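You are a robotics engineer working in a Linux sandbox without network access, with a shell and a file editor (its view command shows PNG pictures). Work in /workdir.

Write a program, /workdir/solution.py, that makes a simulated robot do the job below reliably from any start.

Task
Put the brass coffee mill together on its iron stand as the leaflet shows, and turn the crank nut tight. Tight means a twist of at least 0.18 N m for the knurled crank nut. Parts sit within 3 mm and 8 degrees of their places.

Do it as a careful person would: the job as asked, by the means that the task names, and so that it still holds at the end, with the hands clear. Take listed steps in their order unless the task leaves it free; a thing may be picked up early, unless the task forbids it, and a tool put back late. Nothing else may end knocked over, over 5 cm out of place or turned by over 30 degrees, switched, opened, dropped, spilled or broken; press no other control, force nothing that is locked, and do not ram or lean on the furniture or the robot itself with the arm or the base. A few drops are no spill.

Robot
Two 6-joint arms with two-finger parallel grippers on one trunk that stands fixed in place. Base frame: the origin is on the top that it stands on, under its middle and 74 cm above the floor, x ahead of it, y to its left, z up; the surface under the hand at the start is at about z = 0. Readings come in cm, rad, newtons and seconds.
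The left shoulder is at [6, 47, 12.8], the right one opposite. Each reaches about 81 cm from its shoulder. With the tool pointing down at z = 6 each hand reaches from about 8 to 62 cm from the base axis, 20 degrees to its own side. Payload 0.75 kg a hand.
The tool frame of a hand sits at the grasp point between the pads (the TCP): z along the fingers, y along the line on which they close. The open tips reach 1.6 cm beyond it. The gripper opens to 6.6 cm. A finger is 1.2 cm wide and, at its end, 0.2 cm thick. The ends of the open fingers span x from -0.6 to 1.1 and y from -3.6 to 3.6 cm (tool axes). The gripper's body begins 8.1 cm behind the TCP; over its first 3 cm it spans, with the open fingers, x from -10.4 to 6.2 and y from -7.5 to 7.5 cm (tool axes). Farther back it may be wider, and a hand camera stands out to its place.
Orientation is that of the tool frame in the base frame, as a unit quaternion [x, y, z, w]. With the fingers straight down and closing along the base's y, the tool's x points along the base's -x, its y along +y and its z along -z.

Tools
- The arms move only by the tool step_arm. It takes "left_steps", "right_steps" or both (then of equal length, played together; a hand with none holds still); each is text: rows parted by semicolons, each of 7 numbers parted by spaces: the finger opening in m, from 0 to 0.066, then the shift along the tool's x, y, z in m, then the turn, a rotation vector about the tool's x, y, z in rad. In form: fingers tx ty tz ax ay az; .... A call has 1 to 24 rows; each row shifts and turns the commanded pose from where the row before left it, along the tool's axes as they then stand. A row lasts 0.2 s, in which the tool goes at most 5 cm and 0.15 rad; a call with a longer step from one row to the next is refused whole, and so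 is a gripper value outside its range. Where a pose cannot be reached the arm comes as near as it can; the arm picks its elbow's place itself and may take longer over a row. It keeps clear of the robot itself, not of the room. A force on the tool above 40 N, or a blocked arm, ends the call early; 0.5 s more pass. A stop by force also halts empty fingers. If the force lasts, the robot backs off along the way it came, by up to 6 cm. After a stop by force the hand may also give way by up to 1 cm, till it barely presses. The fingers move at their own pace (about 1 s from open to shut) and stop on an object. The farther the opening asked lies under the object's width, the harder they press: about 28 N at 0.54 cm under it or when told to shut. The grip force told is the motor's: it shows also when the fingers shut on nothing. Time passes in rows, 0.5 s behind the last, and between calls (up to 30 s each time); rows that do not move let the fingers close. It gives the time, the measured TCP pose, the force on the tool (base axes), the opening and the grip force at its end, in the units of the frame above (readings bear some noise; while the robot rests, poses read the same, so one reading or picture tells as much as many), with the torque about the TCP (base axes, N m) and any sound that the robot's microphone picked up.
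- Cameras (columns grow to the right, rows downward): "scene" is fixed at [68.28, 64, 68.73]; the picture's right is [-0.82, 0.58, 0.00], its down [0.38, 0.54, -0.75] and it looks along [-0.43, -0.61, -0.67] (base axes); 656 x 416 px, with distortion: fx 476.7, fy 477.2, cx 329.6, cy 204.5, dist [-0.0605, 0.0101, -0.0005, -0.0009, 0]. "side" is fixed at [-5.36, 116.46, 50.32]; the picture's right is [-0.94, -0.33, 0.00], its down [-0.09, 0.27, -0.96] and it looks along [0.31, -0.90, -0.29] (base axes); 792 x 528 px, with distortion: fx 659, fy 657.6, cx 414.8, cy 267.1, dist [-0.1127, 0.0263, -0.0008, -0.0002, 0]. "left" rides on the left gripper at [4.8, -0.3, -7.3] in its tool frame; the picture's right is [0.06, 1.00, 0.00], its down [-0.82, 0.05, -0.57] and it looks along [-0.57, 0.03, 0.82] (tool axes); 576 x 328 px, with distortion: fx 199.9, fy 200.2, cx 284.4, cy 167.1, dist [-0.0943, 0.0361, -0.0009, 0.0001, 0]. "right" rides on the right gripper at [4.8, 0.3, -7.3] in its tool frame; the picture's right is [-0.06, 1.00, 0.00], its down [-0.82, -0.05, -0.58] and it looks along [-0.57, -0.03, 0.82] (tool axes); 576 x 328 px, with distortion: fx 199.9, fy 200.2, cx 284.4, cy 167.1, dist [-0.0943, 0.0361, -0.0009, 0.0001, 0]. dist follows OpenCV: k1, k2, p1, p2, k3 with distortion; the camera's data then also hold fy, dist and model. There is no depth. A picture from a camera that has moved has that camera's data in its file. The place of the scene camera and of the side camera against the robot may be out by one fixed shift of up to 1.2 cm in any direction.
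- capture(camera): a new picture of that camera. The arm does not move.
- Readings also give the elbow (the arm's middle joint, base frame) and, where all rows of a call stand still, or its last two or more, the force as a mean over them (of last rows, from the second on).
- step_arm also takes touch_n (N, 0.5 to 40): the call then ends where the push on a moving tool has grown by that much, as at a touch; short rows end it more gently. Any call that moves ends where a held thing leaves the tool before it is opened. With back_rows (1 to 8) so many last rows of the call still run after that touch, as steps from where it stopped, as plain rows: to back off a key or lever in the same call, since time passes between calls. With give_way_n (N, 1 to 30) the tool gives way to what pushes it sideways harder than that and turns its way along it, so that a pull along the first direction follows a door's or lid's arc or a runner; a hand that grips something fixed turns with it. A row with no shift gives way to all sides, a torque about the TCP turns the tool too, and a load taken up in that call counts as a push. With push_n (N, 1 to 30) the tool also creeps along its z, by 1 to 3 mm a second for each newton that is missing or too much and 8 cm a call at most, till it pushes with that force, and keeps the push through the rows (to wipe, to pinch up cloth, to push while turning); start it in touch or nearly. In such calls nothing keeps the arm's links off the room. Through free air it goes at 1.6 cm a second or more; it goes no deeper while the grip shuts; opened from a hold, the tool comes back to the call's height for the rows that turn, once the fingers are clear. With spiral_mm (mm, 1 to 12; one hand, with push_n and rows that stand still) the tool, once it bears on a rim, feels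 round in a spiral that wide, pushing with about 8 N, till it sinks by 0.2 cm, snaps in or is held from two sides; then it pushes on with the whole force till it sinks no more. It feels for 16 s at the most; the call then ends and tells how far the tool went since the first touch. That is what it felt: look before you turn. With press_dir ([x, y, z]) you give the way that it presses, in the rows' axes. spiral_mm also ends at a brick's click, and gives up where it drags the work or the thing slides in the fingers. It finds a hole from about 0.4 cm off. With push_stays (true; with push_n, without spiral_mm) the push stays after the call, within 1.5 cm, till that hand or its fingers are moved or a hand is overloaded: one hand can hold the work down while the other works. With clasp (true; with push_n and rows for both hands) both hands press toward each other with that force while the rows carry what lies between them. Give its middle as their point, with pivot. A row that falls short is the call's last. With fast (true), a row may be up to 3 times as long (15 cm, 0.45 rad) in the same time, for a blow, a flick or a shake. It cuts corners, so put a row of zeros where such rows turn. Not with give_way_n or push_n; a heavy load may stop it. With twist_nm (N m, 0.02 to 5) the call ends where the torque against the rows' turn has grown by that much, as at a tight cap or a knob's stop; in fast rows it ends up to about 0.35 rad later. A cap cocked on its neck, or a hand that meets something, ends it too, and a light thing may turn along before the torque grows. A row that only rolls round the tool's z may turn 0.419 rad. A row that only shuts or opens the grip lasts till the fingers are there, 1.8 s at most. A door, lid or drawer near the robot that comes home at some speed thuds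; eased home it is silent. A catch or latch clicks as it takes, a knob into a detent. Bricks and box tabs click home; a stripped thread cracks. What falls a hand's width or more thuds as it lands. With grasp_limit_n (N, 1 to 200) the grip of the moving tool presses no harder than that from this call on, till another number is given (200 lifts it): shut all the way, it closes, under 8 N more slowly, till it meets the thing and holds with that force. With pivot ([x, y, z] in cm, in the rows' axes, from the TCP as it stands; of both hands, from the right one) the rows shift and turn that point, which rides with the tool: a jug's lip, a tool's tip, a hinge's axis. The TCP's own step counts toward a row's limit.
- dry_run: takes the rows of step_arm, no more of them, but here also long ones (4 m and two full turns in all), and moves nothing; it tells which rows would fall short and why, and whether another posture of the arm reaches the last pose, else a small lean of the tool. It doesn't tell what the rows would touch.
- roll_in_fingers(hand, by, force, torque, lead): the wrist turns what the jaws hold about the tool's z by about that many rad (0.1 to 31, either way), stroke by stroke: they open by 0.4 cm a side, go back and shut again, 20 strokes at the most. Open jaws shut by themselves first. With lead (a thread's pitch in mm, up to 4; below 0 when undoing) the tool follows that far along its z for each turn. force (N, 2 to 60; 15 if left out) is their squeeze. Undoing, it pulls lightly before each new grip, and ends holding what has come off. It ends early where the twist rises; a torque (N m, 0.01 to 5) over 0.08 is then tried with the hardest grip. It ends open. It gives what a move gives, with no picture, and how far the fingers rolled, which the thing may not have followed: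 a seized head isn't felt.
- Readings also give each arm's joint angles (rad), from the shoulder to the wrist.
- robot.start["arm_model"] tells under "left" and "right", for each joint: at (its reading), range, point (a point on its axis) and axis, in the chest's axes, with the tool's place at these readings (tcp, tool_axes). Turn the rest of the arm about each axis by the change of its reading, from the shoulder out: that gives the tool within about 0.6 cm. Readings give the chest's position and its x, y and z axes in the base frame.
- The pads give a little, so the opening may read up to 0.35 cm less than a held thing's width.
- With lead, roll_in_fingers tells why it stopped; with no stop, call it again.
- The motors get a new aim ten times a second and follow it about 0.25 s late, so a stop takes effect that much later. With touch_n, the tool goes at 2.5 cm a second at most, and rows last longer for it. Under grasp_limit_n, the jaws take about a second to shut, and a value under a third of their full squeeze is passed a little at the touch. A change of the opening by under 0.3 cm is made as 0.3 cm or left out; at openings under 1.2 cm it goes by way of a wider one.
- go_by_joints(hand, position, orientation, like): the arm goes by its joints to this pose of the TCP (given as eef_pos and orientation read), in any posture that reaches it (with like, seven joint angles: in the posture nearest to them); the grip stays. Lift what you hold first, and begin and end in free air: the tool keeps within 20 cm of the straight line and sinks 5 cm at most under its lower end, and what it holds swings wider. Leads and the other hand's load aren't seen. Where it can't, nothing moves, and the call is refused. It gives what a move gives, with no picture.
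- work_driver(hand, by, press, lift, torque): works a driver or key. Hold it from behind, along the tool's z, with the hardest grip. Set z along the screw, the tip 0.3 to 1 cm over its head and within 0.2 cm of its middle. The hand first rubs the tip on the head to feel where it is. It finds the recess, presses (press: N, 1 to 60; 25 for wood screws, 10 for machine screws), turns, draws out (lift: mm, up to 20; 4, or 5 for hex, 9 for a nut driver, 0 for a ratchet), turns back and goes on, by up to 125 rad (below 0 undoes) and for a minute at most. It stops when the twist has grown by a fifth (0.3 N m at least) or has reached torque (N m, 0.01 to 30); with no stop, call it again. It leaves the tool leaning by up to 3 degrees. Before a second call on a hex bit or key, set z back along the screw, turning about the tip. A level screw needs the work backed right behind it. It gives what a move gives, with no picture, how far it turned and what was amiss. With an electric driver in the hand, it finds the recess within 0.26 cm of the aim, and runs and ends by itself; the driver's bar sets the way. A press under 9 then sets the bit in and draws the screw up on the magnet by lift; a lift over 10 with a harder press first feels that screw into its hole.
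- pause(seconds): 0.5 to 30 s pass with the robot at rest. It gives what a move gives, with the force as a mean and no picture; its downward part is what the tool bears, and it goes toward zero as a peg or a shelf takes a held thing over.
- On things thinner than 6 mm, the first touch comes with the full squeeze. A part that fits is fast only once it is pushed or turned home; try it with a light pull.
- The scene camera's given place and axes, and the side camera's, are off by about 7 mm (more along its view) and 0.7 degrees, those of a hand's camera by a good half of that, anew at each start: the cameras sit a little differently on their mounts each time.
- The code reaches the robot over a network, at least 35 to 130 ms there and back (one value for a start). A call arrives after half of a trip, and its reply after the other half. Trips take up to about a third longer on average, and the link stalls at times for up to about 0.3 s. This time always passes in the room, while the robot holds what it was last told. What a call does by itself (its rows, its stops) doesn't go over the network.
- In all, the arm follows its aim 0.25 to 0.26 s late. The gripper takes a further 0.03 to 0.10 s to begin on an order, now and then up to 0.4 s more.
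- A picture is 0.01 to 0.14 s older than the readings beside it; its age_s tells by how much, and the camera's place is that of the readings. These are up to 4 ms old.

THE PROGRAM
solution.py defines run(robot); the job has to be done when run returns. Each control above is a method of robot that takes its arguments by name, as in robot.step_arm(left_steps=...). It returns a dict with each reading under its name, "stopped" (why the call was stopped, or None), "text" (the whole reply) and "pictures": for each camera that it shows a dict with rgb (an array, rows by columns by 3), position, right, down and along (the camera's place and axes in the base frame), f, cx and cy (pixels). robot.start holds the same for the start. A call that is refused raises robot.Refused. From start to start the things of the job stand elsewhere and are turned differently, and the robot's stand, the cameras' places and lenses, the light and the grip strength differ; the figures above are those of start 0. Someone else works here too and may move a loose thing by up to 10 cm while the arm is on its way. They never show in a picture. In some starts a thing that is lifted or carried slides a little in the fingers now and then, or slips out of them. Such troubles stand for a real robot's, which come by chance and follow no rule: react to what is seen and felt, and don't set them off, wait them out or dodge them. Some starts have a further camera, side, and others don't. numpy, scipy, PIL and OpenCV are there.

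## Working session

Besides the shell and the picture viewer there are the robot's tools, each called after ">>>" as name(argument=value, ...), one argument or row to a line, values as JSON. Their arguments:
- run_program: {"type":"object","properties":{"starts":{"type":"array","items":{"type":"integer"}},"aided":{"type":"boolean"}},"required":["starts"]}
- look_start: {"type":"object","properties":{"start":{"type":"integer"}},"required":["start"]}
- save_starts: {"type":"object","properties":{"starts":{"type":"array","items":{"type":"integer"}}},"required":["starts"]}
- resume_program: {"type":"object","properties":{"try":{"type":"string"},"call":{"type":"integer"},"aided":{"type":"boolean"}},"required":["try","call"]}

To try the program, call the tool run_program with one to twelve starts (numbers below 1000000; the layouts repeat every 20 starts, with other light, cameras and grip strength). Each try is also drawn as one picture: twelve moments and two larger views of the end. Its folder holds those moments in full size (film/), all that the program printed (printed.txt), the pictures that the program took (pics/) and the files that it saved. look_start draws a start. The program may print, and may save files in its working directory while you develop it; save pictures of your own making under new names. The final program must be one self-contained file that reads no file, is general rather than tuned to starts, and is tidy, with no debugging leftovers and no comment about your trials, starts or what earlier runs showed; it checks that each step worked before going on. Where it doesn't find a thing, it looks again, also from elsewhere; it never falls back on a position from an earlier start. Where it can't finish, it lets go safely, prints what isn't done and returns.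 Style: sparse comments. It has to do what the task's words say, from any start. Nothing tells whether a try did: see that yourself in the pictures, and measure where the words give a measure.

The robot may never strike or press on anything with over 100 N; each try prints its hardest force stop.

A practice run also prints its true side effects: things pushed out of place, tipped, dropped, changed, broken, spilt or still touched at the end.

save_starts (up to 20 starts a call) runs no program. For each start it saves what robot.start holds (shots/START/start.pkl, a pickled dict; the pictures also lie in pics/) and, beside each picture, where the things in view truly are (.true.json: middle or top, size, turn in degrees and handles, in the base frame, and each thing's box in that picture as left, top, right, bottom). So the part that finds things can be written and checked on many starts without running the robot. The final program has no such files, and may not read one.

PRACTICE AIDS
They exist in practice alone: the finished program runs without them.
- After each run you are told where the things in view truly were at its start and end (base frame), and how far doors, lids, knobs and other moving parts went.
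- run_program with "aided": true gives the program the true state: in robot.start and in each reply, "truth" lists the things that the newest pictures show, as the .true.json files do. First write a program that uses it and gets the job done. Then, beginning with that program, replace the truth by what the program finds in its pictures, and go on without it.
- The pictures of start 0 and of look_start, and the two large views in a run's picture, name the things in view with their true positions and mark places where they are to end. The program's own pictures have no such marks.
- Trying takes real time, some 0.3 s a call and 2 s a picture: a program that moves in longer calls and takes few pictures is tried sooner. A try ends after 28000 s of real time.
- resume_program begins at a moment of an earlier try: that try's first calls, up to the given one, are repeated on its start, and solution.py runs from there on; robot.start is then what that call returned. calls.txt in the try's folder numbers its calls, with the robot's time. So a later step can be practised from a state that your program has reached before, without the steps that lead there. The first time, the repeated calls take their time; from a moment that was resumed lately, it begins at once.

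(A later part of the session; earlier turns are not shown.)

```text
truly, at the start (base frame, cm): iron mill stand middle [28.2, 5.0, 3.0], turned 169.0 degrees; brass grounds cup middle [15.4, 23.4, 3.1], turned 31.0 degrees; brass burr housing middle [26.0, 39.0, 1.9], turned 91.0 degrees; steel burr spindle middle [39.0, -6.0, 8.4], turned -90.0 degrees; steel ring burr middle [15.8, 4.5, 2.0], turned -47.0 degrees; engraved hopper barrel middle [41.0, 4.4, 4.7], turned 98.0 degrees; spoked spindle bearing middle [41.9, 39.3, 1.7], turned 87.0 degrees; domed mill cover middle [48.1, -20.3, 1.7], turned 156.0 degrees; brass mill crank middle [32.4, -10.1, 2.9], turned -177.0 degrees; knurled crank nut middle [43.0, 18.7, 2.1], turned 143.0 degrees; olive soap middle [39.0, -36.0, 1.4], turned -90.0 degrees; oblong dish middle [31.0, -36.0, 1.0], turned -90.0 degrees; checked napkin middle [57.3, -35.9, 2.9], its own corners [[59.7, -36.9, 0.1], [55.4, -48.5, 0.1], [61.9, -38.1, 0.8], [56.5, -22.6, 0.1]], 17% lying open; white prep board middle [32.0, 7.0, 1.3], turned -90.0 degrees
truly, at the end (base frame, cm): iron mill stand middle [28.2, 5.0, 3.0], turned 169.0 degrees; brass grounds cup middle [28.3, 5.0, 5.0], turned 105.0 degrees; brass burr housing middle [28.3, 5.0, 7.9], turned -44.0 degrees; steel burr spindle middle [28.3, 5.0, 13.6], turned -150.0 degrees; steel ring burr middle [28.2, 5.0, 9.4], turned -97.0 degrees; engraved hopper barrel middle [28.3, 5.0, 12.7], turned 109.0 degrees; spoked spindle bearing middle [28.2, 5.0, 17.0], turned 5.0 degrees; domed mill cover middle [28.3, 4.9, 17.5], turned -176.0 degrees; brass mill crank middle [25.5, 2.6, 20.2], turned -139.0 degrees; knurled crank nut middle [28.2, 5.0, 20.5], turned -150.0 degrees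; oblong dish middle [31.0, -36.0, 1.0], turned -90.0 degrees; olive soap middle [39.0, -36.0, 1.4], turned -90.0 degrees; white prep board middle [32.0, 7.0, 1.3], turned -90.0 degrees; checked napkin middle [57.3, -35.9, 2.9], its own corners [[59.7, -36.9, 0.1], [55.4, -48.5, 0.1], [61.9, -38.1, 0.8], [56.5, -22.6, 0.1]], 17% lying open
 [ 0.02  0.03 -0.07] 2.38 | n-c 40 cr -141 t0 [28.2, 5.0, 20.5]
[789] nut [28.33  5.41 19.62] 0.73 [ 0.1  -0.08 -0.05] 2.44 | n-c 40 cr -141 t1 [28.3, 4.9, 20.5]
[796] nut [28.32  5.41 19.67] 0.73 [ 0.04 -0.04 -0.1 ] 2.49 | n-c 41 cr -141 t1 [28.3, 4.9, 20.5]
[805] press 92:0.09/2.51 85:0.15/2.51 80:0.14/2.51 75:0.15/2.51 69:0.20/2.51 65:0.07/2.51 59:0.16/2.51 54:0.18/2.51 49:0.16/2.51 2.51 [ 0.21 -0.15  0.44]
[806] stroke 45 total 2397 twist 0.20 friction 0.08 proof 0.00 2.51 
[814] nut [28.34  5.35 19.67] 0.73 [-0.01  0.01  0.03] 2.51 | n-c -4 cr -140 t1 [28.2, 4.9, 20.5]
[820] nut [28.36  5.41 19.63] 0.76 [0.02 0.03 0.03] 2.42 | n-c -3 cr -141 t1 [28.2, 4.9, 20.5]
[825] nut [28.33  5.36 19.64] 0.73 [-0.01 -0.03  0.07] 2.33 | n-c -3 cr -135 t1 [28.2, 4.9, 20.5]
[831] press 76:0.11 71:0.17 66:0.27 63:0.35 60:0.45 58:0.50 2.35 [-0.02 -0.08  0.73]
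[832] stroke 13 total 2443 twist 0.50 friction 0.08 proof 0.34 2.33 LIMIT
[839] nut [28.34  5.29 19.64] 0.75 [-0.03 -0.03  0.08] 2.46 | n-c -11 cr -137 t1 [28.2, 4.8, 20.5]
[847] nut [28.3   5.32 19.64] 0.72 [-0.05  0.04  0.07] 2.49 | n-c -11 cr -137 t1 [28.2, 4.9, 20.5]
[852] nut [28.33  5.37 19.64] 0.74 [ 0.01 -0.05  0.07] 2.33 | n-c -11 cr -140 t1 [28.3, 4.9, 20.5]
[856] press 107:0.31 104:0.37 101:0.42 99:0.46/2.38 2.38 [ 0.16 -0.23  0.6 ]
[857] stroke 3 total 2489 twist 0.46 friction 0.08 proof 0.68 2.33 LIMIT
[863] nut [28.34  5.35 19.65] 0.76 [ 0.05  0.   -0.05] 2.31 | n-c -12 cr -139 t1 [28.3, 4.9, 20.5]
[866] press 107:0.28 104:0.36 101:0.45 2.35 [ 0.13 -0.03  0.47]
[867] stroke 1 total 2535 twist 0.45 friction 0.08 proof 1.02 2.33 LIMIT
[871] CHECKPOINT check t 872 cpu 79
[876] offsets {'stand': [0.0, 0.0, 0.0], 'cup': [0.2, 0.0, 2.2], 'housing': [0.1, 0.6, 3.1], 'barrel': [-0.0, 0.3, 0.1], 'bearing': [-0.2, -0.4, 0.3], 'cover': [-0.4, -1.2, 0.7], 'nut': [-0.8, -1.5, 0.9]} | cup 1,0 hou 1,0 bar 1,0 bea 0,-1 cov 1,-1 nut 0,-1
[879] sight nut [-0.18 -0.08 -0.04] tilt 1 score 0.73 like 0.33
[885] nut [28.2   5.18 19.62] 0.73 [0.04 0.01 0.19] 2.49 | n-c -11 cr -138 t1 [28.2, 4.9, 20.5]
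[895] offsets {'stand': [0.0, 0.0, 0.0], 'cup': [0.3, -0.1, 2.2], 'housing': [0.1, 0.2, 3.7], 'barrel': [-0.1, 0.1, 0.2], 'bearing': [-0.1, -0.5, 0.5], 'cover': [-0.4, -1.3, 0.8], 'nut': [-0.9, -0.5, 0.9]} | cup 1,0 hou 1,0 bar 1,0 bea 0,0 cov 1,-1 nut 0,0
[895] CHECKPOINT end t 901 cpu 81
The mill is put together and its nut is tight.
END calls 897 pics 199 cpu 81 sta[28.2, 5.0, 3.0] cov[28.3, 4.9, 17.5] nut[28.2, 5.0, 20.5]

start 20: the program ran to its end; ended at 1063 s after 1006 calls; force stops 0; side effects: none; picture: runs/034_start20/film.png
truly, at the start (base frame, cm): iron mill stand middle [33.1, -0.6, 3.0], turned -84.0 degrees; brass grounds cup middle [35.4, 33.6, 3.1], turned -32.0 degrees; brass burr housing middle [29.0, 25.0, 2.5], turned -90.0 degrees; steel burr spindle middle [44.0, -11.0, 8.4], turned -90.0 degrees; steel ring burr middle [28.9, 10.0, 2.4], turned -45.0 degrees; engraved hopper barrel middle [45.2, -4.1, 4.7], turned -91.0 degrees; spoked spindle bearing middle [51.2, 29.8, 2.6], turned -41.0 degrees; domed mill cover middle [47.8, -26.8, 2.1], turned 29.0 degrees; brass mill crank middle [39.6, -19.8, 2.9], turned 76.0 degrees; knurled crank nut middle [44.1, 10.7, 2.1], turned -113.0 degrees; white prep board middle [37.0, 2.0, 1.3], turned -90.0 degrees; coffee mill leaflet middle [62.8, 2.0, 13.3], turned -90.0 degrees; oblong dish middle [36.0, -41.0, 1.0], turned -90.0 degrees; olive soap middle [44.0, -41.0, 1.4], turned -90.0 degrees
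truly, at the end (base frame, cm): iron mill stand middle [33.1, -0.6, 3.0], turned -84.0 degrees; brass grounds cup middle [33.1, -0.7, 5.0], turned -122.0 degrees; brass burr housing middle [33.2, -0.8, 7.9], turned -121.0 degrees; steel burr spindle middle [33.1, -0.7, 13.7], turned 47.0 degrees; steel ring burr middle [33.1, -0.7, 9.4], turned -2.0 degrees; engraved hopper barrel middle [33.1, -0.7, 12.7], turned -86.0 degrees; spoked spindle bearing middle [33.1, -0.7, 17.0], turned -92.0 degrees; domed mill cover middle [33.0, -0.7, 17.4], turned 66.0 degrees; brass mill crank middle [30.0, 1.2, 20.2], turned 148.0 degrees; knurled crank nut middle [33.0, -0.7, 20.5], turned 146.0 degrees; oblong dish middle [36.0, -41.0, 1.0], turned -90.0 degrees; olive soap middle [44.0, -41.0, 1.4], turned -90.0 degrees
 n-c -2 cr 151 t1 [32.7, -0.7, 20.5]
[904] press 17:0.30 14:0.33 11:0.40 8:0.31 6:0.41 3:0.35 -0:0.36/2.40 2.4 [-0.07 -0.32  0.59]
[905] stroke 14 total 2841 twist 0.41 friction 0.09 proof 0.34 2.34 LIMIT
[912] nut [33.06 -0.73 19.56] 0.72 [ 0.04 -0.06 -0.06] 2.34 | n-c -2 cr 152 t1 [32.8, -0.7, 20.5]
[919] press 17:0.27 14:0.31 11:0.38 8:0.40 6:0.42 2:0.37 -0:0.30/2.43 2.43 [-0.19 -0.52  0.49]
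[920] stroke 16 total 2886 twist 0.42 friction 0.09 proof 0.68 2.4 LIMIT
[926] nut [33.08 -0.77 19.56] 0.75 [0.08 0.02 0.  ] 2.31 | n-c -3 cr 153 t1 [32.8, -0.8, 20.5]
[932] press 17:0.26 14:0.35 11:0.40 8:0.38 5:0.38 2:0.37/2.40 2.4 [ 0.05 -0.28  0.53]
[933] stroke 11 total 2932 twist 0.40 friction 0.09 proof 1.02 2.34 LIMIT
[937] CHECKPOINT check t 986 cpu 85
[941] offsets {'stand': [0.0, 0.0, 0.0], 'cup': [-0.1, -0.7, 1.5], 'housing': [-0.7, -1.7, 2.6], 'barrel': [-1.7, -1.2, 0.5], 'bearing': [-1.6, -1.7, 0.8], 'cover': [-1.8, -1.6, 1.2], 'nut': [-1.8, -1.3, 1.4]} | cup 0,-1 hou -1,-2 bar -2,-1 bea -2,-2 cov -2,-2 nut -2,-2
[944] sight nut [ 0.16  0.01 -0.09] tilt 0 score 0.76 like 0.36
[953] nut [33.17 -0.77 19.58] 0.76 [ 0.07 -0.11 -0.08] 2.49 | n-c -3 cr 149 t1 [32.9, -0.8, 20.5]
[965] offsets {'stand': [0.0, 0.0, 0.0], 'cup': [0.3, -0.9, 1.5], 'housing': [-0.2, -2.9, -0.4], 'barrel': [-0.6, -1.1, 0.5], 'bearing': [-0.8, -1.6, 0.7], 'cover': [-0.9, -1.7, 1.2], 'nut': [-1.3, -1.6, 1.4]} | cup 0,-1 hou 0,-2 bar 0,-1 bea 0,-2 cov -1,-2 nut -1,-1
[968] sight nut [ 0.12  0.06 -0.03] tilt 1 score 0.75 like 0.35
[974] nut [33.27 -0.73 19.59] 0.79 [ 0.   -0.   -0.23] 2.49 | n-c -2 cr 148 t1 [32.9, -0.7, 20.5]
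[985] offsets {'stand': [0.0, 0.0, 0.0], 'cup': [0.3, -0.3, 0.6], 'housing': [0.2, -2.3, 1.0], 'barrel': [-0.6, -0.7, 0.6], 'bearing': [-0.8, -1.3, 0.9], 'cover': [-1.0, -1.3, 1.3], 'nut': [-1.4, -1.2, 1.5]} | cup 0,-1 hou 0,-2 bar 0,-1 bea 0,-1 cov -1,-1 nut -1,-1
[988] sight nut [ 0.01  0.03 -0.02] tilt 0 score 0.75 like 0.35
[994] nut [33.26 -0.73 19.58] 0.82 [-0.05  0.    0.09] 2.49 | n-c -2 cr 148 t1 [32.9, -0.7, 20.5]
[1004] offsets {'stand': [0.0, 0.0, 0.0], 'cup': [0.3, -0.7, 1.2], 'housing': [0.0, -2.6, -0.3], 'barrel': [-0.6, -0.8, 0.6], 'bearing': [-0.7, -1.3, 0.7], 'cover': [-1.1, -1.3, 1.2], 'nut': [-1.3, -1.3, 1.5]} | cup 0,-1 hou 1,-2 bar 0,-1 bea 0,-1 cov -1,-1 nut -1,-1
[1004] CHECKPOINT end t 1056 cpu 89
The mill is put together and its nut is tight.
END calls 1006 pics 210 cpu 89 sta[33.1, -0.6, 3.0] cov[33.0, -0.7, 17.4] nut[33.0, -0.7, 20.5]

start 23: the program ran to its end; ended at 1003 s after 916 calls; force stops 0; side effects: none; picture: runs/034_start23/film.png
truly, at the start (base frame, cm): iron mill stand middle [29.0, -3.0, 3.0], turned -90.0 degrees; brass grounds cup middle [21.7, 12.3, 3.6], turned -41.0 degrees; brass burr housing middle [24.0, 20.0, 2.5], turned -90.0 degrees; steel burr spindle middle [39.0, -16.0, 8.4], turned -90.0 degrees; steel ring burr middle [18.7, -8.8, 2.4], turned -43.0 degrees; engraved hopper barrel middle [42.4, -3.8, 4.7], turned -88.0 degrees; spoked spindle bearing middle [37.4, 20.6, 2.6], turned -54.0 degrees; domed mill cover middle [24.0, -26.0, 2.1], turned -90.0 degrees; brass mill crank middle [38.6, -24.5, 2.9], turned 0.0 degrees; knurled crank nut middle [34.1, -11.7, 2.1], turned -104.0 degrees; white prep board middle [32.0, -3.0, 1.3], turned -90.0 degrees; coffee mill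 leaflet middle [58.3, -4.5, 13.3], turned -90.0 degrees; olive soap middle [39.0, -46.0, 1.4], turned -90.0 degrees; oblong dish middle [31.0, -46.0, 1.0], turned -90.0 degrees
truly, at the end (base frame, cm): iron mill stand middle [29.0, -3.0, 3.0], turned -90.0 degrees; brass grounds cup middle [29.1, -3.0, 5.0], turned -51.0 degrees; brass burr housing middle [29.1, -3.1, 7.9], turned -105.0 degrees; steel burr spindle middle [29.1, -3.0, 13.6], turned 66.0 degrees; steel ring burr middle [29.1, -3.0, 9.4], turned -46.0 degrees; engraved hopper barrel middle [29.1, -3.0, 12.7], turned -75.0 degrees; spoked spindle bearing middle [29.1, -3.1, 17.0], turned -83.0 degrees; domed mill cover middle [29.1, -3.1, 17.4], turned -74.0 degrees; brass mill crank middle [25.6, -2.2, 20.2], turned 167.0 degrees; knurled crank nut middle [29.1, -3.0, 20.5], turned 146.0 degrees; oblong dish middle [31.0, -46.0, 1.0], turned -90.0 degrees; olive soap middle [39.0, -46.0, 1.4], turned -90.0 degrees; white prep board middle [32.0, -3.0, 1.3], turned -90.0 degrees
 0.67 [0.02 0.02 0.03] 2.32 | n-c 50 cr 164 t0 [29.0, -3.1, 20.5]
[823]   STOPPED stopped in row 8 (right hand): the torque grew by the amount asked
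[823] stroke 48 total 2601 twist 0.14 friction 0.08 proof 0.00 2.32 
[828] nut [30.08 -3.6  19.72] 0.61 [-0.08 -0.02  0.04] 2.34 | n-c -1 cr 166 t1 [29.0, -3.1, 20.5]
[836] press -63:0.20 -67:0.19 -72:0.20 -76:0.22 -79:0.42 -82:0.43 -85:0.37 -88:0.49/2.37 2.37 [ 0.07 -0.29  0.56]
[837] stroke 18 total 2647 twist 0.49 friction 0.08 proof 0.34 2.34 LIMIT
[843] nut [30.13 -3.66 19.75] 0.62 [0.05 0.01 0.02] 2.5 | n-c -22 cr 169 t0 [29.1, -3.2, 20.5]
[849] nut [30.14 -3.59 19.73] 0.60 [ 0.02 -0.06  0.11] 2.46 | n-c -22 cr 168 t1 [29.1, -3.2, 20.5]
[854] nut [30.15 -3.7  19.67] 0.62 [-0.03 -0.04 -0.04] 2.32 | n-c -22 cr 168 t1 [29.0, -3.2, 20.5]
[858] press -79:0.09 -85:0.31 -88:0.41 -90:0.45 2.34 [-0.07 -0.45  0.5 ]
[859] stroke 7 total 2692 twist 0.45 friction 0.08 proof 0.68 2.32 LIMIT
[865] nut [30.11 -3.7  19.73] 0.61 [ 0.12 -0.08  0.01] 2.34 | n-c -23 cr 167 t0 [29.0, -3.2, 20.5]
[868] press -79:0.09 -85:0.42 -87:0.45 2.34 [ 0.18 -0.21  0.54]
[869] stroke 4 total 2738 twist 0.45 friction 0.08 proof 1.02 2.32 LIMIT
[873] CHECKPOINT check t 948 cpu 81
[877] offsets {'stand': [0.0, 0.0, 0.0], 'cup': [0.5, -0.8, 1.7], 'housing': [0.7, -1.4, 2.4], 'barrel': [-0.1, -1.2, 0.6], 'bearing': [-0.3, -1.6, 0.7], 'cover': [-0.6, -2.1, 1.1], 'nut': [-0.8, -2.0, 1.5]} | cup 1,-1 hou 1,-1 bar 1,-1 bea 1,-2 cov 0,-2 nut 1,-2
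[880] sight nut [-0.01  0.12 -0.07] tilt 0 score 0.47 like 0.07
[887] nut [30.13 -3.5  19.71] 0.61 [ 0.04 -0.15  0.05] 2.5 | n-c -22 cr 168 t1 [29.1, -3.3, 20.5]
[895] offsets {'stand': [0.0, 0.0, 0.0], 'cup': [0.2, -1.4, 0.6], 'housing': [0.6, -1.3, 2.2], 'barrel': [0.2, -0.8, 0.6], 'bearing': [0.2, -1.3, 0.8], 'cover': [-0.1, -1.7, 1.2], 'nut': [-0.3, -1.3, 1.5]} | cup 1,0 hou 1,-1 bar 1,-1 bea 1,-1 cov 1,-2 nut 1,-1
[898] sight nut [ 0.02  0.04 -0.04] tilt 0 score 0.49 like 0.09
[903] nut [30.21 -3.42 19.66] 0.62 [-0.02  0.01 -0.08] 2.48 | n-c -22 cr 168 t0 [29.1, -3.1, 20.5]
[914] offsets {'stand': [0.0, 0.0, 0.0], 'cup': [0.2, -1.2, 0.4], 'housing': [0.6, -1.1, 2.5], 'barrel': [0.2, -0.5, 0.5], 'bearing': [0.2, -0.8, 0.7], 'cover': [-0.3, -1.2, 1.0], 'nut': [-0.4, -0.9, 1.4]} | cup 1,0 hou 1,-1 bar 1,0 bea 1,-1 cov 1,-1 nut 1,0
[914] CHECKPOINT end t 995 cpu 84
The mill is put together and its nut is tight.
END calls 916 pics 201 cpu 84 sta[29.0, -3.0, 3.0] cov[29.1, -3.1, 17.4] nut[29.1, -3.0, 20.5]

start 34: the program ran to its end; ended at 840 s after 776 calls; force stops 0; side effects: none; picture: runs/034_start34/film.png
truly, at the start (base frame, cm): iron mill stand middle [19.0, -8.9, 3.0], turned 170.0 degrees; brass grounds cup middle [14.1, 12.0, 3.6], turned -139.0 degrees; brass burr housing middle [14.0, 20.0, 2.5], turned -90.0 degrees; steel burr spindle middle [29.0, -16.0, 8.4], turned -90.0 degrees; steel ring burr middle [4.6, -8.9, 1.2], turned 97.0 degrees; engraved hopper barrel middle [31.8, -6.2, 4.7], turned -89.0 degrees; spoked spindle bearing middle [25.7, 29.9, 1.4], turned -122.0 degrees; domed mill cover middle [35.0, -31.4, 2.1], turned 122.0 degrees; brass mill crank middle [18.9, -22.0, 2.9], turned -17.0 degrees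; knurled crank nut middle [27.8, 5.6, 2.1], turned -99.0 degrees; coffee mill leaflet middle [47.8, -3.0, 13.3], turned -90.0 degrees; white prep board middle [22.0, -3.0, 1.3], turned -90.0 degrees; olive soap middle [29.0, -46.0, 1.4], turned -90.0 degrees; checked napkin middle [47.3, -45.9, 2.9], its own corners [[49.6, -46.9, 0.1], [45.4, -58.5, 0.1], [51.9, -48.1, 0.8], [46.5, -32.6, 0.1]], 17% lying open; oblong dish middle [21.0, -46.0, 1.0], turned -90.0 degrees
truly, at the end (base frame, cm): iron mill stand middle [19.0, -8.9, 3.0], turned 170.0 degrees; brass grounds cup middle [19.0, -9.0, 5.0], turned -150.0 degrees; brass burr housing middle [19.1, -9.0, 7.9], turned -123.0 degrees; steel burr spindle middle [19.1, -8.9, 13.7], turned 138.0 degrees; steel ring burr middle [19.2, -8.9, 9.4], turned 27.0 degrees; engraved hopper barrel middle [19.0, -8.9, 12.7], turned -94.0 degrees; spoked spindle bearing middle [19.1, -8.9, 17.0], turned 127.0 degrees; domed mill cover middle [19.0, -8.9, 17.5], turned 149.0 degrees; brass mill crank middle [15.9, -7.0, 20.2], turned 150.0 degrees; knurled crank nut middle [19.0, -8.8, 20.5], turned -164.0 degrees; oblong dish middle [21.0, -46.0, 1.0], turned -90.0 degrees; olive soap middle [29.0, -46.0, 1.4], turned -90.0 degrees; checked napkin middle [47.3, -45.9, 2.9], its own corners [[49.6, -46.9, 0.1], [45.4, -58.5, 0.1], [51.9, -48.1, 0.8], [46.5, -32.6, 0.1]], 17% lying open; white prep board middle [22.0, -3.0, 1.3], turned -90.0 degrees
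on 0.10 proof 0.00 2.32 
[675] nut [19.15 -8.29 19.64] 0.69 [-0.05  0.03  0.2 ] 2.32 | n-c 89 cr 146 t2 [19.0, -8.7, 20.5]
[676] stroke 128 total 2172 twist 0.05 friction 0.10 proof 0.00 2.32 
[682] nut [19.12 -8.25 19.57] 0.73 [-0.01  0.07 -0.25] 2.39 | n-c -37 cr 146 t0 [19.0, -8.7, 20.5]
[683] stroke 128 total 2300 twist 0.13 friction 0.10 proof 0.00 2.32 
[690] nut [19.13 -8.35 19.58] 0.70 [-0.01 -0.08 -0.1 ] 2.32 | n-c -172 cr 146 t1 [19.0, -8.8, 20.5]
[698] press -81:0.11 -87:0.10 -93:0.10 -100:0.12 -106:0.12 -112:0.11 -118:0.10 -120:0.19 2.32 [-0.04 -0.19  0.44]
[699] stroke 41 total 2346 twist 0.19 friction 0.10 proof 0.00 2.32 
[703] nut [19.15 -8.34 19.56] 0.74 [ 0.07 -0.04 -0.08] 2.32 | n-c 144 cr 150 t1 [19.0, -8.7, 20.5]
[714] press -77:0.15 -82:0.16 -87:0.17 -92:0.16 -97:0.19 -101:0.18 -106:0.16 -110:0.23 -113:0.16 -118:0.23 -121:0.19 2.32 [ 0.   -0.24  0.45]
[715] stroke 46 total 2391 twist 0.23 friction 0.10 proof 0.00 2.32 
[720] nut [19.18 -8.35 19.56] 0.71 [ 0.03  0.02 -0.05] 2.32 | n-c 100 cr 149 t1 [19.0, -8.7, 20.5]
[734] press -78:0.21 -82:0.17 -86:0.25 -89:0.27 -92:0.18 -96:0.27 -99:0.24 -102:0.24 -105:0.25 -108:0.24 -111:0.26 -114:0.25 -117:0.25 -120:0.30 2.32 [-0.03 -0.26  0.49]
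[735] stroke 41 total 2437 twist 0.30 friction 0.10 proof 0.00 2.32 
[739] nut [19.13 -8.39 19.54] 0.75 [-0.   -0.05  0.01] 2.32 | n-c 59 cr 150 t1 [19.0, -8.8, 20.5]
[745] press -73:0.21 -77:0.25 -80:0.28 -82:0.27 -86:0.34 -88:0.46 2.32 [-0.05 -0.28  0.53]
[746] stroke 10 total 2483 twist 0.46 friction 0.10 proof 0.34 2.32 LIMIT
[751] nut [19.11 -8.47 19.57] 0.75 [-0.12 -0.11  0.04] 2.32 | n-c 48 cr 160 t0 [19.1, -8.9, 20.5]
[756] press -74:-0.00 -81:0.01 -88:0.37 -91:0.40 -94:0.47 2.36 [-0.2 -0.4  0.6]
[757] stroke 15 total 2529 twist 0.47 friction 0.10 proof 0.68 2.32 LIMIT
[763] nut [19.14 -8.57 19.52] 0.72 [ 0.05  0.04 -0.13] 2.32 | n-c 46 cr 147 t1 [19.0, -8.8, 20.5]
[765] press -88:0.45 -90:0.45 2.36 [-0.03 -0.19  0.4 ]
[766] stroke -2 total 2575 twist 0.45 friction 0.10 proof 1.02 2.32 LIMIT
[770] CHECKPOINT check t 827 cpu 78
[774] offsets {'stand': [0.0, 0.0, 0.0], 'cup': [0.3, 0.7, 0.5], 'housing': [0.9, 0.9, -2.4], 'barrel': [0.3, 0.7, -0.2], 'bearing': [0.3, 0.5, 0.1], 'cover': [0.4, 0.5, 0.7], 'nut': [-0.2, 1.2, 0.6]} | cup 0,-1 hou 1,-1 bar 0,0 bea 1,0 cov 0,0 nut 0,1
[774] CHECKPOINT end t 833 cpu 79
The mill is put together and its nut is tight.
END calls 776 pics 180 cpu 79 sta[19.0, -8.9, 3.0] cov[19.0, -8.9, 17.5] nut[19.0, -8.8, 20.5]

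start 31: the program ran to its end; ended at 934 s after 875 calls; force stops 0; side effects: none; picture: runs/034_start31/film.png
truly, at the start (base frame, cm): iron mill stand middle [17.3, 2.3, 3.0], turned 12.0 degrees; brass grounds cup middle [14.0, 15.0, 3.6], turned -90.0 degrees; brass burr housing middle [14.0, 25.0, 2.5], turned -90.0 degrees; steel burr spindle middle [29.0, -11.0, 8.4], turned -90.0 degrees; steel ring burr middle [5.5, 10.2, 1.9], turned -29.0 degrees; engraved hopper barrel middle [21.7, 17.0, 4.7], turned 36.0 degrees; spoked spindle bearing middle [24.2, 33.0, 2.2], turned -16.0 degrees; domed mill cover middle [37.8, -24.5, 1.8], turned -64.0 degrees; brass mill crank middle [20.1, -10.0, 2.9], turned 3.0 degrees; knurled crank nut middle [31.6, 7.7, 2.1], turned 16.0 degrees; checked napkin middle [47.3, -40.9, 2.9], its own corners [[49.7, -41.9, 0.1], [45.4, -53.5, 0.1], [51.9, -43.1, 0.8], [46.5, -27.6, 0.1]], 17% lying open; olive soap middle [29.0, -41.0, 1.4], turned -90.0 degrees; oblong dish middle [21.0, -41.0, 1.0], turned -90.0 degrees; coffee mill leaflet middle [47.8, 2.0, 13.3], turned -90.0 degrees; white prep board middle [22.0, 2.0, 1.3], turned -90.0 degrees
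truly, at the end (base frame, cm): iron mill stand middle [17.3, 2.3, 3.0], turned 12.0 degrees; brass grounds cup middle [17.4, 2.4, 5.0], turned -76.0 degrees; brass burr housing middle [17.3, 2.4, 7.9], turned -101.0 degrees; steel burr spindle middle [17.4, 2.4, 13.6], turned 47.0 degrees; steel ring burr middle [17.4, 2.5, 9.4], turned 43.0 degrees; engraved hopper barrel middle [17.4, 2.5, 12.7], turned 7.0 degrees; spoked spindle bearing middle [17.4, 2.4, 17.0], turned -173.0 degrees; domed mill cover middle [17.5, 2.4, 17.4], turned -15.0 degrees; brass mill crank middle [15.5, -0.7, 20.2], turned -121.0 degrees; knurled crank nut middle [17.4, 2.4, 20.5], turned -67.0 degrees; oblong dish middle [21.0, -41.0, 1.0], turned -90.0 degrees; olive soap middle [29.0, -41.0, 1.4], turned -90.0 degrees; checked napkin middle [47.3, -40.9, 2.9], its own corners [[49.7, -41.9, 0.1], [45.4, -53.5, 0.1], [51.9, -43.1, 0.8], [46.5, -27.6, 0.1]], 17% lying open; white prep board middle [22.0, 2.0, 1.3], turned -90.0 degrees
0.00 friction 0.10 proof 0.00 2.32 
[777] nut [17.5   2.75 19.63] 0.73 [-0.09  0.02 -0.02] 2.32 | n-c -127 cr -121 t4 [17.3, 2.4, 20.6]
[778] stroke 135 total 2175 twist -0.00 friction 0.10 proof 0.00 2.32 
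[784] nut [17.5   2.71 19.59] 0.71 [0.05 0.1  0.28] 2.32 | n-c 99 cr -121 t3 [17.4, 2.3, 20.6]
[785] stroke 136 total 2311 twist 0.05 friction 0.10 proof 0.00 2.32 
[790] nut [17.47  2.71 19.57] 0.67 [-0.04  0.11 -0.16] 2.32 | n-c -38 cr -120 t1 [17.3, 2.4, 20.5]
[791]   STOPPED stopped in row 9 (left hand): the torque grew by the amount asked
[791] stroke 59 total 2370 twist 0.14 friction 0.10 proof 0.00 2.32 
[797] nut [17.48  2.7  19.55] 0.71 [-0.06  0.05 -0.02] 2.32 | n-c -95 cr -121 t0 [17.3, 2.4, 20.5]
[804] press 99:0.04 92:0.01 84:0.05 77:0.03 69:0.03 62:0.03 56:0.05 2.32 [-0.14  0.12  0.54]
[805] stroke 49 total 2419 twist 0.05 friction 0.10 proof 0.00 2.32 
[812] nut [17.43  2.77 19.53] 0.72 [0.02 0.07 0.01] 2.5 | n-c -146 cr -120 t0 [17.3, 2.4, 20.5]
[813] stroke 136 total 2555 twist 0.13 friction 0.10 proof 0.00 2.33 
[821] nut [17.44  2.75 19.54] 0.73 [-0.05 -0.03  0.2 ] 2.33 | n-c 100 cr -123 t0 [17.3, 2.4, 20.5]
[831] press 113:0.11 107:0.14 101:0.16 96:0.18 92:0.17 87:0.16 82:0.15 77:0.14 72:0.38 69:0.36 2.34 [ 0.03 -0.04  0.75]
[832] stroke 41 total 2601 twist 0.38 friction 0.10 proof 0.00 2.33 
[839] nut [17.45  2.71 19.48] 0.71 [ 0.01  0.01 -0.07] 2.32 | n-c 55 cr -119 t0 [17.3, 2.4, 20.5]
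[842] press 71:0.26 68:0.36 66:0.48 2.33 [ 0.29 -0.12  0.44]
[843] stroke 0 total 2647 twist 0.48 friction 0.10 proof 0.34 2.32 LIMIT
[850] nut [17.53  2.69 19.52] 0.68 [0.09 0.04 0.14] 2.32 | n-c 55 cr -119 t0 [17.4, 2.4, 20.5]
[853] press 72:0.14 67:0.38 64:0.46 2.33 [ 0.26 -0.    0.68]
[854] stroke 3 total 2693 twist 0.46 friction 0.10 proof 0.68 2.33 LIMIT
[860] nut [17.54  2.69 19.49] 0.68 [ 0.04 -0.07 -0.13] 2.32 | n-c 55 cr -120 t1 [17.4, 2.3, 20.5]
[864] press 72:0.16 67:0.40 64:0.44 62:0.47 2.34 [ 0.33 -0.17  0.39]
[865] stroke 5 total 2739 twist 0.47 friction 0.10 proof 1.02 2.32 LIMIT
[869] CHECKPOINT check t 921 cpu 74
[873] offsets {'stand': [0.0, 0.0, 0.0], 'cup': [0.5, -1.5, 0.7], 'housing': [0.4, -2.2, 1.6], 'barrel': [0.7, 0.4, 0.2], 'bearing': [1.0, -0.3, 0.5], 'cover': [0.8, -0.7, 0.7], 'nut': [0.5, -1.2, 1.2]} | cup 1,1 hou 0,1 bar 1,2 bea 1,1 cov 2,1 nut 1,1
[873] CHECKPOINT end t 927 cpu 75
The mill is put together and its nut is tight.
END calls 875 pics 197 cpu 75 sta[17.3, 2.3, 3.0] cov[17.5, 2.4, 17.4] nut[17.4, 2.4, 20.5]

start 33: the program ran to its end; ended at 992 s after 936 calls; force stops 0; side effects: none; picture: runs/034_start33/film.png
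truly, at the start (base frame, cm): iron mill stand middle [34.0, -8.0, 3.0], turned -90.0 degrees; brass grounds cup middle [34.1, 5.9, 3.6], turned -36.0 degrees; brass burr housing middle [29.0, 15.0, 2.5], turned -90.0 degrees; steel burr spindle middle [44.0, -21.0, 8.4], turned -90.0 degrees; steel ring burr middle [20.6, -11.8, 1.9], turned 29.0 degrees; engraved hopper barrel middle [42.8, 6.5, 4.7], turned 178.0 degrees; spoked spindle bearing middle [47.3, 18.4, 2.6], turned -123.0 degrees; domed mill cover middle [31.2, -21.0, 2.1], turned -16.0 degrees; brass mill crank middle [42.6, -28.1, 2.9], turned -55.0 degrees; knurled crank nut middle [46.1, -0.9, 2.1], turned 168.0 degrees; white prep board middle [37.0, -8.0, 1.3], turned -90.0 degrees; coffee mill leaflet middle [62.8, -8.0, 13.3], turned -90.0 degrees; oblong dish middle [36.0, -51.0, 1.0], turned -90.0 degrees; olive soap middle [44.0, -51.0, 1.4], turned -90.0 degrees
truly, at the end (base frame, cm): iron mill stand middle [34.0, -8.0, 3.0], turned -90.0 degrees; brass grounds cup middle [34.0, -8.0, 5.0], turned -34.0 degrees; brass burr housing middle [34.0, -8.1, 7.9], turned -126.0 degrees; steel burr spindle middle [34.0, -8.0, 13.6], turned 140.0 degrees; steel ring burr middle [34.0, -8.0, 9.4], turned -63.0 degrees; engraved hopper barrel middle [33.9, -8.0, 12.7], turned -154.0 degrees; spoked spindle bearing middle [34.0, -8.0, 17.0], turned 164.0 degrees; domed mill cover middle [34.0, -8.1, 17.4], turned -22.0 degrees; brass mill crank middle [30.8, -6.3, 20.2], turned 151.0 degrees; knurled crank nut middle [33.9, -8.0, 20.5], turned -178.0 degrees; oblong dish middle [36.0, -51.0, 1.0], turned -90.0 degrees; olive soap middle [44.0, -51.0, 1.4], turned -90.0 degrees; white prep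 board middle [37.0, -8.0, 1.3], turned -90.0 degrees
.51]
[830] stroke 21 total 744 twist 0.48 friction 0.09 proof 0.34 2.36 LIMIT
[835] nut [34.6  -7.19 19.54] 0.74 [-0.03 -0.05  0.11] 2.5 | n-c 31 cr 151 t1 [33.9, -8.2, 20.5]
[843] nut [34.61 -7.17 19.48] 0.73 [-0.04 -0.   -0.03] 2.46 | n-c 32 cr 151 t1 [33.9, -8.2, 20.5]
[849] nut [34.61 -7.22 19.5 ] 0.70 [-0.05 -0.13 -0.02] 2.34 | n-c 31 cr 152 t1 [33.9, -8.3, 20.5]
[852] press -78:0.29 -80:0.39 -83:0.49 2.36 [-0.02 -0.46  0.49]
[853] stroke 0 total 790 twist 0.49 friction 0.09 proof 0.68 2.34 LIMIT
[859] nut [34.57 -7.25 19.57] 0.77 [-0.   -0.08 -0.11] 2.34 | n-c 31 cr 154 t1 [33.9, -8.3, 20.5]
[863] press -77:0.27 -80:0.40 -83:0.38 -85:0.47 2.36 [ 0.01 -0.33  0.44]
[864] stroke 3 total 836 twist 0.47 friction 0.09 proof 1.02 2.32 LIMIT
[868] CHECKPOINT check t 910 cpu 64
[872] offsets {'stand': [0.0, 0.0, 0.0], 'cup': [0.3, -0.1, 0.9], 'housing': [0.3, -1.3, 2.8], 'barrel': [-1.4, -1.3, 0.4], 'bearing': [-1.2, -1.6, 0.4], 'cover': [-1.1, -1.9, 0.7], 'nut': [-1.5, -1.2, 1.0]} | cup 0,-1 hou 1,-2 bar -1,-2 bea -1,-2 cov 0,-3 nut -1,-2
[875] sight nut [ 0.04  0.08 -0.  ] tilt 0 score 0.73 like 0.33
[882] nut [34.64 -7.17 19.5 ] 0.70 [ 0.07  0.11 -0.19] 2.5 | n-c 30 cr 152 t1 [33.9, -8.2, 20.5]
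[888] offsets {'stand': [0.0, 0.0, 0.0], 'cup': [0.1, 0.1, 0.9], 'housing': [0.2, -1.2, 3.5], 'barrel': [-0.9, -1.1, 0.3], 'bearing': [-0.8, -1.1, 0.5], 'cover': [-0.6, -1.5, 0.8], 'nut': [-1.1, -0.7, 1.0]} | cup 0,-1 hou 1,-2 bar -1,-1 bea 0,-2 cov 0,-2 nut -1,-1
[891] sight nut [0.   0.04 0.03] tilt 0 score 0.64 like 0.24
[898] nut [34.65 -7.1  19.48] 0.74 [ 0.03 -0.09 -0.15] 2.5 | n-c 31 cr 152 t0 [34.0, -8.2, 20.5]
[912] offsets {'stand': [0.0, 0.0, 0.0], 'cup': [0.4, -0.7, 1.3], 'housing': [0.3, -3.2, 0.3], 'barrel': [-0.6, -1.7, 0.2], 'bearing': [-0.6, -1.8, 0.5], 'cover': [-0.5, -2.3, 0.7], 'nut': [-0.9, -1.7, 1.0]} | cup 1,-1 hou 1,-2 bar 0,-1 bea 0,-2 cov 0,-2 nut 0,-1
[915] sight nut [-0.02 -0.03  0.08] tilt 1 score 0.68 like 0.28
[921] nut [34.67 -7.12 19.52] 0.71 [-0.02 -0.01  0.09] 2.5 | n-c 32 cr 151 t0 [34.0, -8.1, 20.5]
[934] offsets {'stand': [0.0, 0.0, 0.0], 'cup': [0.1, -0.2, 2.0], 'housing': [0.0, -0.7, 2.9], 'barrel': [-0.8, -0.3, 0.2], 'bearing': [-0.7, -0.4, 0.5], 'cover': [-0.7, -0.9, 0.8], 'nut': [-1.1, -0.3, 1.1]} | cup 0,0 hou 0,-1 bar -1,0 bea 0,0 cov 0,-1 nut -1,0
[934] CHECKPOINT end t 984 cpu 68
The mill is put together and its nut is tight.
END calls 936 pics 203 cpu 68 sta[34.0, -8.0, 3.0] cov[34.0, -8.1, 17.4] nut[33.9, -8.0, 20.5]

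start 36: the program ran to its end; ended at 881 s after 828 calls; force stops 0; side effects: none; picture: runs/034_start36/film.png
truly, at the start (base frame, cm): iron mill stand middle [21.3, -6.2, 3.0], turned -10.0 degrees; brass grounds cup middle [15.4, 6.5, 3.6], turned -40.0 degrees; brass burr housing middle [20.9, 18.9, 2.5], turned 5.0 degrees; steel burr spindle middle [34.0, -21.0, 8.4], turned -90.0 degrees; steel ring burr middle [19.0, -21.0, 2.4], turned -90.0 degrees; engraved hopper barrel middle [34.2, -4.2, 4.7], turned -69.0 degrees; spoked spindle bearing middle [32.3, 21.3, 2.6], turned -78.0 degrees; domed mill cover middle [43.1, -33.4, 1.7], turned 76.0 degrees; brass mill crank middle [24.6, -23.1, 2.9], turned -96.0 degrees; knurled crank nut middle [30.7, 7.7, 2.1], turned 88.0 degrees; white prep board middle [27.0, -8.0, 1.3], turned -90.0 degrees; coffee mill leaflet middle [52.8, -8.0, 13.3], turned -90.0 degrees
truly, at the end (base frame, cm): iron mill stand middle [21.3, -6.2, 3.0], turned -10.0 degrees; brass grounds cup middle [21.3, -6.3, 5.0], turned -38.0 degrees; brass burr housing middle [21.3, -6.4, 7.9], turned -31.0 degrees; steel burr spindle middle [21.4, -6.3, 13.6], turned 157.0 degrees; steel ring burr middle [21.3, -6.4, 9.4], turned -41.0 degrees; engraved hopper barrel middle [21.3, -6.3, 12.7], turned -64.0 degrees; spoked spindle bearing middle [21.3, -6.3, 17.0], turned -112.0 degrees; domed mill cover middle [21.3, -6.4, 17.4], turned 114.0 degrees; brass mill crank middle [17.8, -5.5, 20.2], turned 167.0 degrees; knurled crank nut middle [21.3, -6.3, 20.5], turned 121.0 degrees; oblong dish middle [26.0, -51.0, 1.0], turned -90.0 degrees; olive soap middle [34.0, -51.0, 1.4], turned -90.0 degrees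; white prep board middle [27.0, -8.0, 1.3], turned -90.0 degrees; checked napkin middle [52.3, -50.9, 2.9], its own corners [[54.6, -51.9, 0.1], [50.4, -63.5, 0.1], [56.9, -53.1, 0.8], [51.5, -37.6, 0.1]], 17% lying open
he torque grew by the amount asked
[732] stroke 111 total 2410 twist 0.14 friction 0.09 proof 0.00 2.33 
[740] nut [21.06 -5.84 19.59] 0.74 [0.02 0.12 0.08] 2.32 | n-c 159 cr 161 t1 [21.2, -6.3, 20.5]
[747] press -49:0.01 -56:0.03 -64:-0.00 -71:0.06 -79:0.01 -86:0.07 -92:0.02 2.32 [0.02 0.24 0.59]
[748] stroke 50 total 2460 twist 0.07 friction 0.09 proof 0.00 2.32 
[754] nut [21.07 -5.84 19.48] 0.77 [-0.02  0.01  0.11] 2.5 | n-c 109 cr 161 t1 [21.2, -6.4, 20.5]
[755] stroke 144 total 2604 twist 0.10 friction 0.09 proof 0.00 2.5 
[760] nut [21.07 -5.86 19.44] 0.76 [0.03 0.21 0.14] 2.44 | n-c -30 cr 158 t0 [21.2, -6.3, 20.4]
[761]   STOPPED stopped in row 3 (right hand): the torque grew by the amount asked
[761] stroke 16 total 2650 twist 0.14 friction 0.09 proof 0.00 2.46 
[767] nut [21.02 -5.81 19.56] 0.73 [-0.03 -0.1   0.09] 2.46 | n-c -45 cr 158 t1 [21.1, -6.5, 20.5]
[772] nut [21.02 -5.82 19.57] 0.71 [-0.01 -0.03  0.05] 2.33 | n-c -45 cr 161 t1 [21.2, -6.4, 20.5]
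[775] press -73:0.31 -76:0.45 -79:0.54 2.36 [-0.05 -0.29  0.58]
[776] stroke -1 total 2695 twist 0.54 friction 0.09 proof 0.34 2.34 LIMIT
[781] nut [21.05 -5.83 19.53] 0.76 [ 0.05 -0.    0.04] 2.32 | n-c -46 cr 163 t1 [21.2, -6.4, 20.5]
[784] press -74:0.26 -76:0.38 -79:0.54 2.36 [ 0.08 -0.11  0.54]
[785] stroke -1 total 2741 twist 0.54 friction 0.09 proof 0.68 2.33 LIMIT
[793] nut [21.1  -5.84 19.55] 0.76 [ 0.05  0.11 -0.  ] 2.31 | n-c -45 cr 163 t1 [21.2, -6.3, 20.5]
[796] press -74:0.20 -77:0.43 -80:0.54 2.35 [-0.   -0.05  0.5 ]
[797] stroke -0 total 2787 twist 0.54 friction 0.09 proof 1.02 2.33 LIMIT
[801] CHECKPOINT check t 846 cpu 61
[805] offsets {'stand': [0.0, 0.0, 0.0], 'cup': [-0.2, 0.0, 1.5], 'housing': [-0.3, -0.3, 3.4], 'barrel': [-1.0, -0.5, 0.3], 'bearing': [-1.4, -0.7, 0.5], 'cover': [-1.4, -0.9, 0.9], 'nut': [-1.8, -0.3, 1.1]} | cup 0,-1 hou 0,-2 bar -1,-1 bea -1,-2 cov -1,-2 nut -1,-1
[808] sight nut [-0.05  0.02 -0.09] tilt 0 score 0.75 like 0.35
[815] nut [21.06 -5.82 19.53] 0.74 [0.05 0.11 0.1 ] 2.48 | n-c -46 cr 166 t0 [21.2, -6.4, 20.5]
[826] offsets {'stand': [0.0, 0.0, 0.0], 'cup': [-0.1, -0.4, 1.9], 'housing': [-0.1, -0.4, 3.4], 'barrel': [-0.3, -0.6, 0.1], 'bearing': [-0.5, -0.5, 0.3], 'cover': [-0.6, -1.0, 0.8], 'nut': [-0.9, -1.1, 1.0]} | cup 0,-1 hou 0,-2 bar 0,-1 bea 0,-1 cov 0,-2 nut 0,-1
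[826] CHECKPOINT end t 874 cpu 63
The mill is put together and its nut is tight.
END calls 828 pics 185 cpu 63 sta[21.3, -6.2, 3.0] cov[21.3, -6.4, 17.4] nut[21.3, -6.3, 20.5]
```

```bash
cd /workdir; for k in 22 27 30 37 38 39 20 23 34 31 33 36; do echo "== $k"; grep -E "Setback|verdict|set down|TEXT|STOPPED|Giving|push|could not" runs/034_start$k/printed.txt | grep -v "torque grew" | cut -c1-170; done
```

```text
== 22
== 27
[321] set down barrel tilt 0 lean 49 cost 2.0 [28.   4.5  4.7] [ 1.34  0.43  1.75 -1.17  0.54  1.59]
[339] verdict barrel 357:t0,y114(0.78) 298:t0,y93(0.78) 200:t180,y-88(0.78) 167:t180,y-93(0.78) 22:t91,y19(0.51) | true [27.8, 4.0, 4.7] t0 y180
== 30
[525]   STOPPED stopped in row 4 (right hand): the held thing left the tool
Setback: the crank has fallen
[543] verdict crank 197:t1,y-100(0.72) 32:t95,y37(0.53) | true [26.9, -21.1, 2.9] t0 y-43
== 37
Setback: the nut is not where it was
== 38
[468] push [ 0.16  0.45 -0.2 ] [0.7, 2.0, 25.1]
[469] push [0.09 0.18 0.56] [-3.8, -6.7, -2.8]
[469] push [0.09 0.18 0.56] [-3.8, -6.7, -2.8]
[469] push [0.09 0.18 0.56] [-3.8, -6.7, -2.8]
[484] push [ 0.28  0.51 -0.8 ] [0.1, 0.8, 28.6]
[485] push [0.06 0.03 0.21] [-3.3, -6.3, -2.1]
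[486] push [0.1  0.04 2.3 ] [-3.6, -6.8, -3.5]
[486] push [0.1  0.04 2.3 ] [-3.6, -6.8, -3.5]
== 39
== 20
[36]   STOPPED stopped in row 4 (left hand): the held thing left the tool
Setback: the cup has fallen
[37]   STOPPED stopped in row 1 (left hand): the held thing left the tool
[53] verdict cup 434:t18,y92(0.68) 266:t162,y-90(0.70) 238:t40,y80(0.54) 208:t161,y-93(0.69) 123:t55,y100(0.55) | true [36.3, 34.0, 3.1] t18 y-28
== 23
Setback: the nut is not where it was
== 34
== 31
[413] push [-0.    0.22 -0.76] [-0.1, 0.4, 22.0]
[414] push [-0.09 -0.14  0.18] [-2.1, -7.4, -3.1]
[415] push [-0.06 -0.11  2.26] [-0.8, -8.6, -3.3]
[415] push [-0.06 -0.11  2.26] [-0.8, -8.6, -3.3]
Setback: the nut is not where it was
Setback: the nut is not where it was
Setback: the nut is not where it was
== 33
Setback: the fingers have missed the nut
== 36
```

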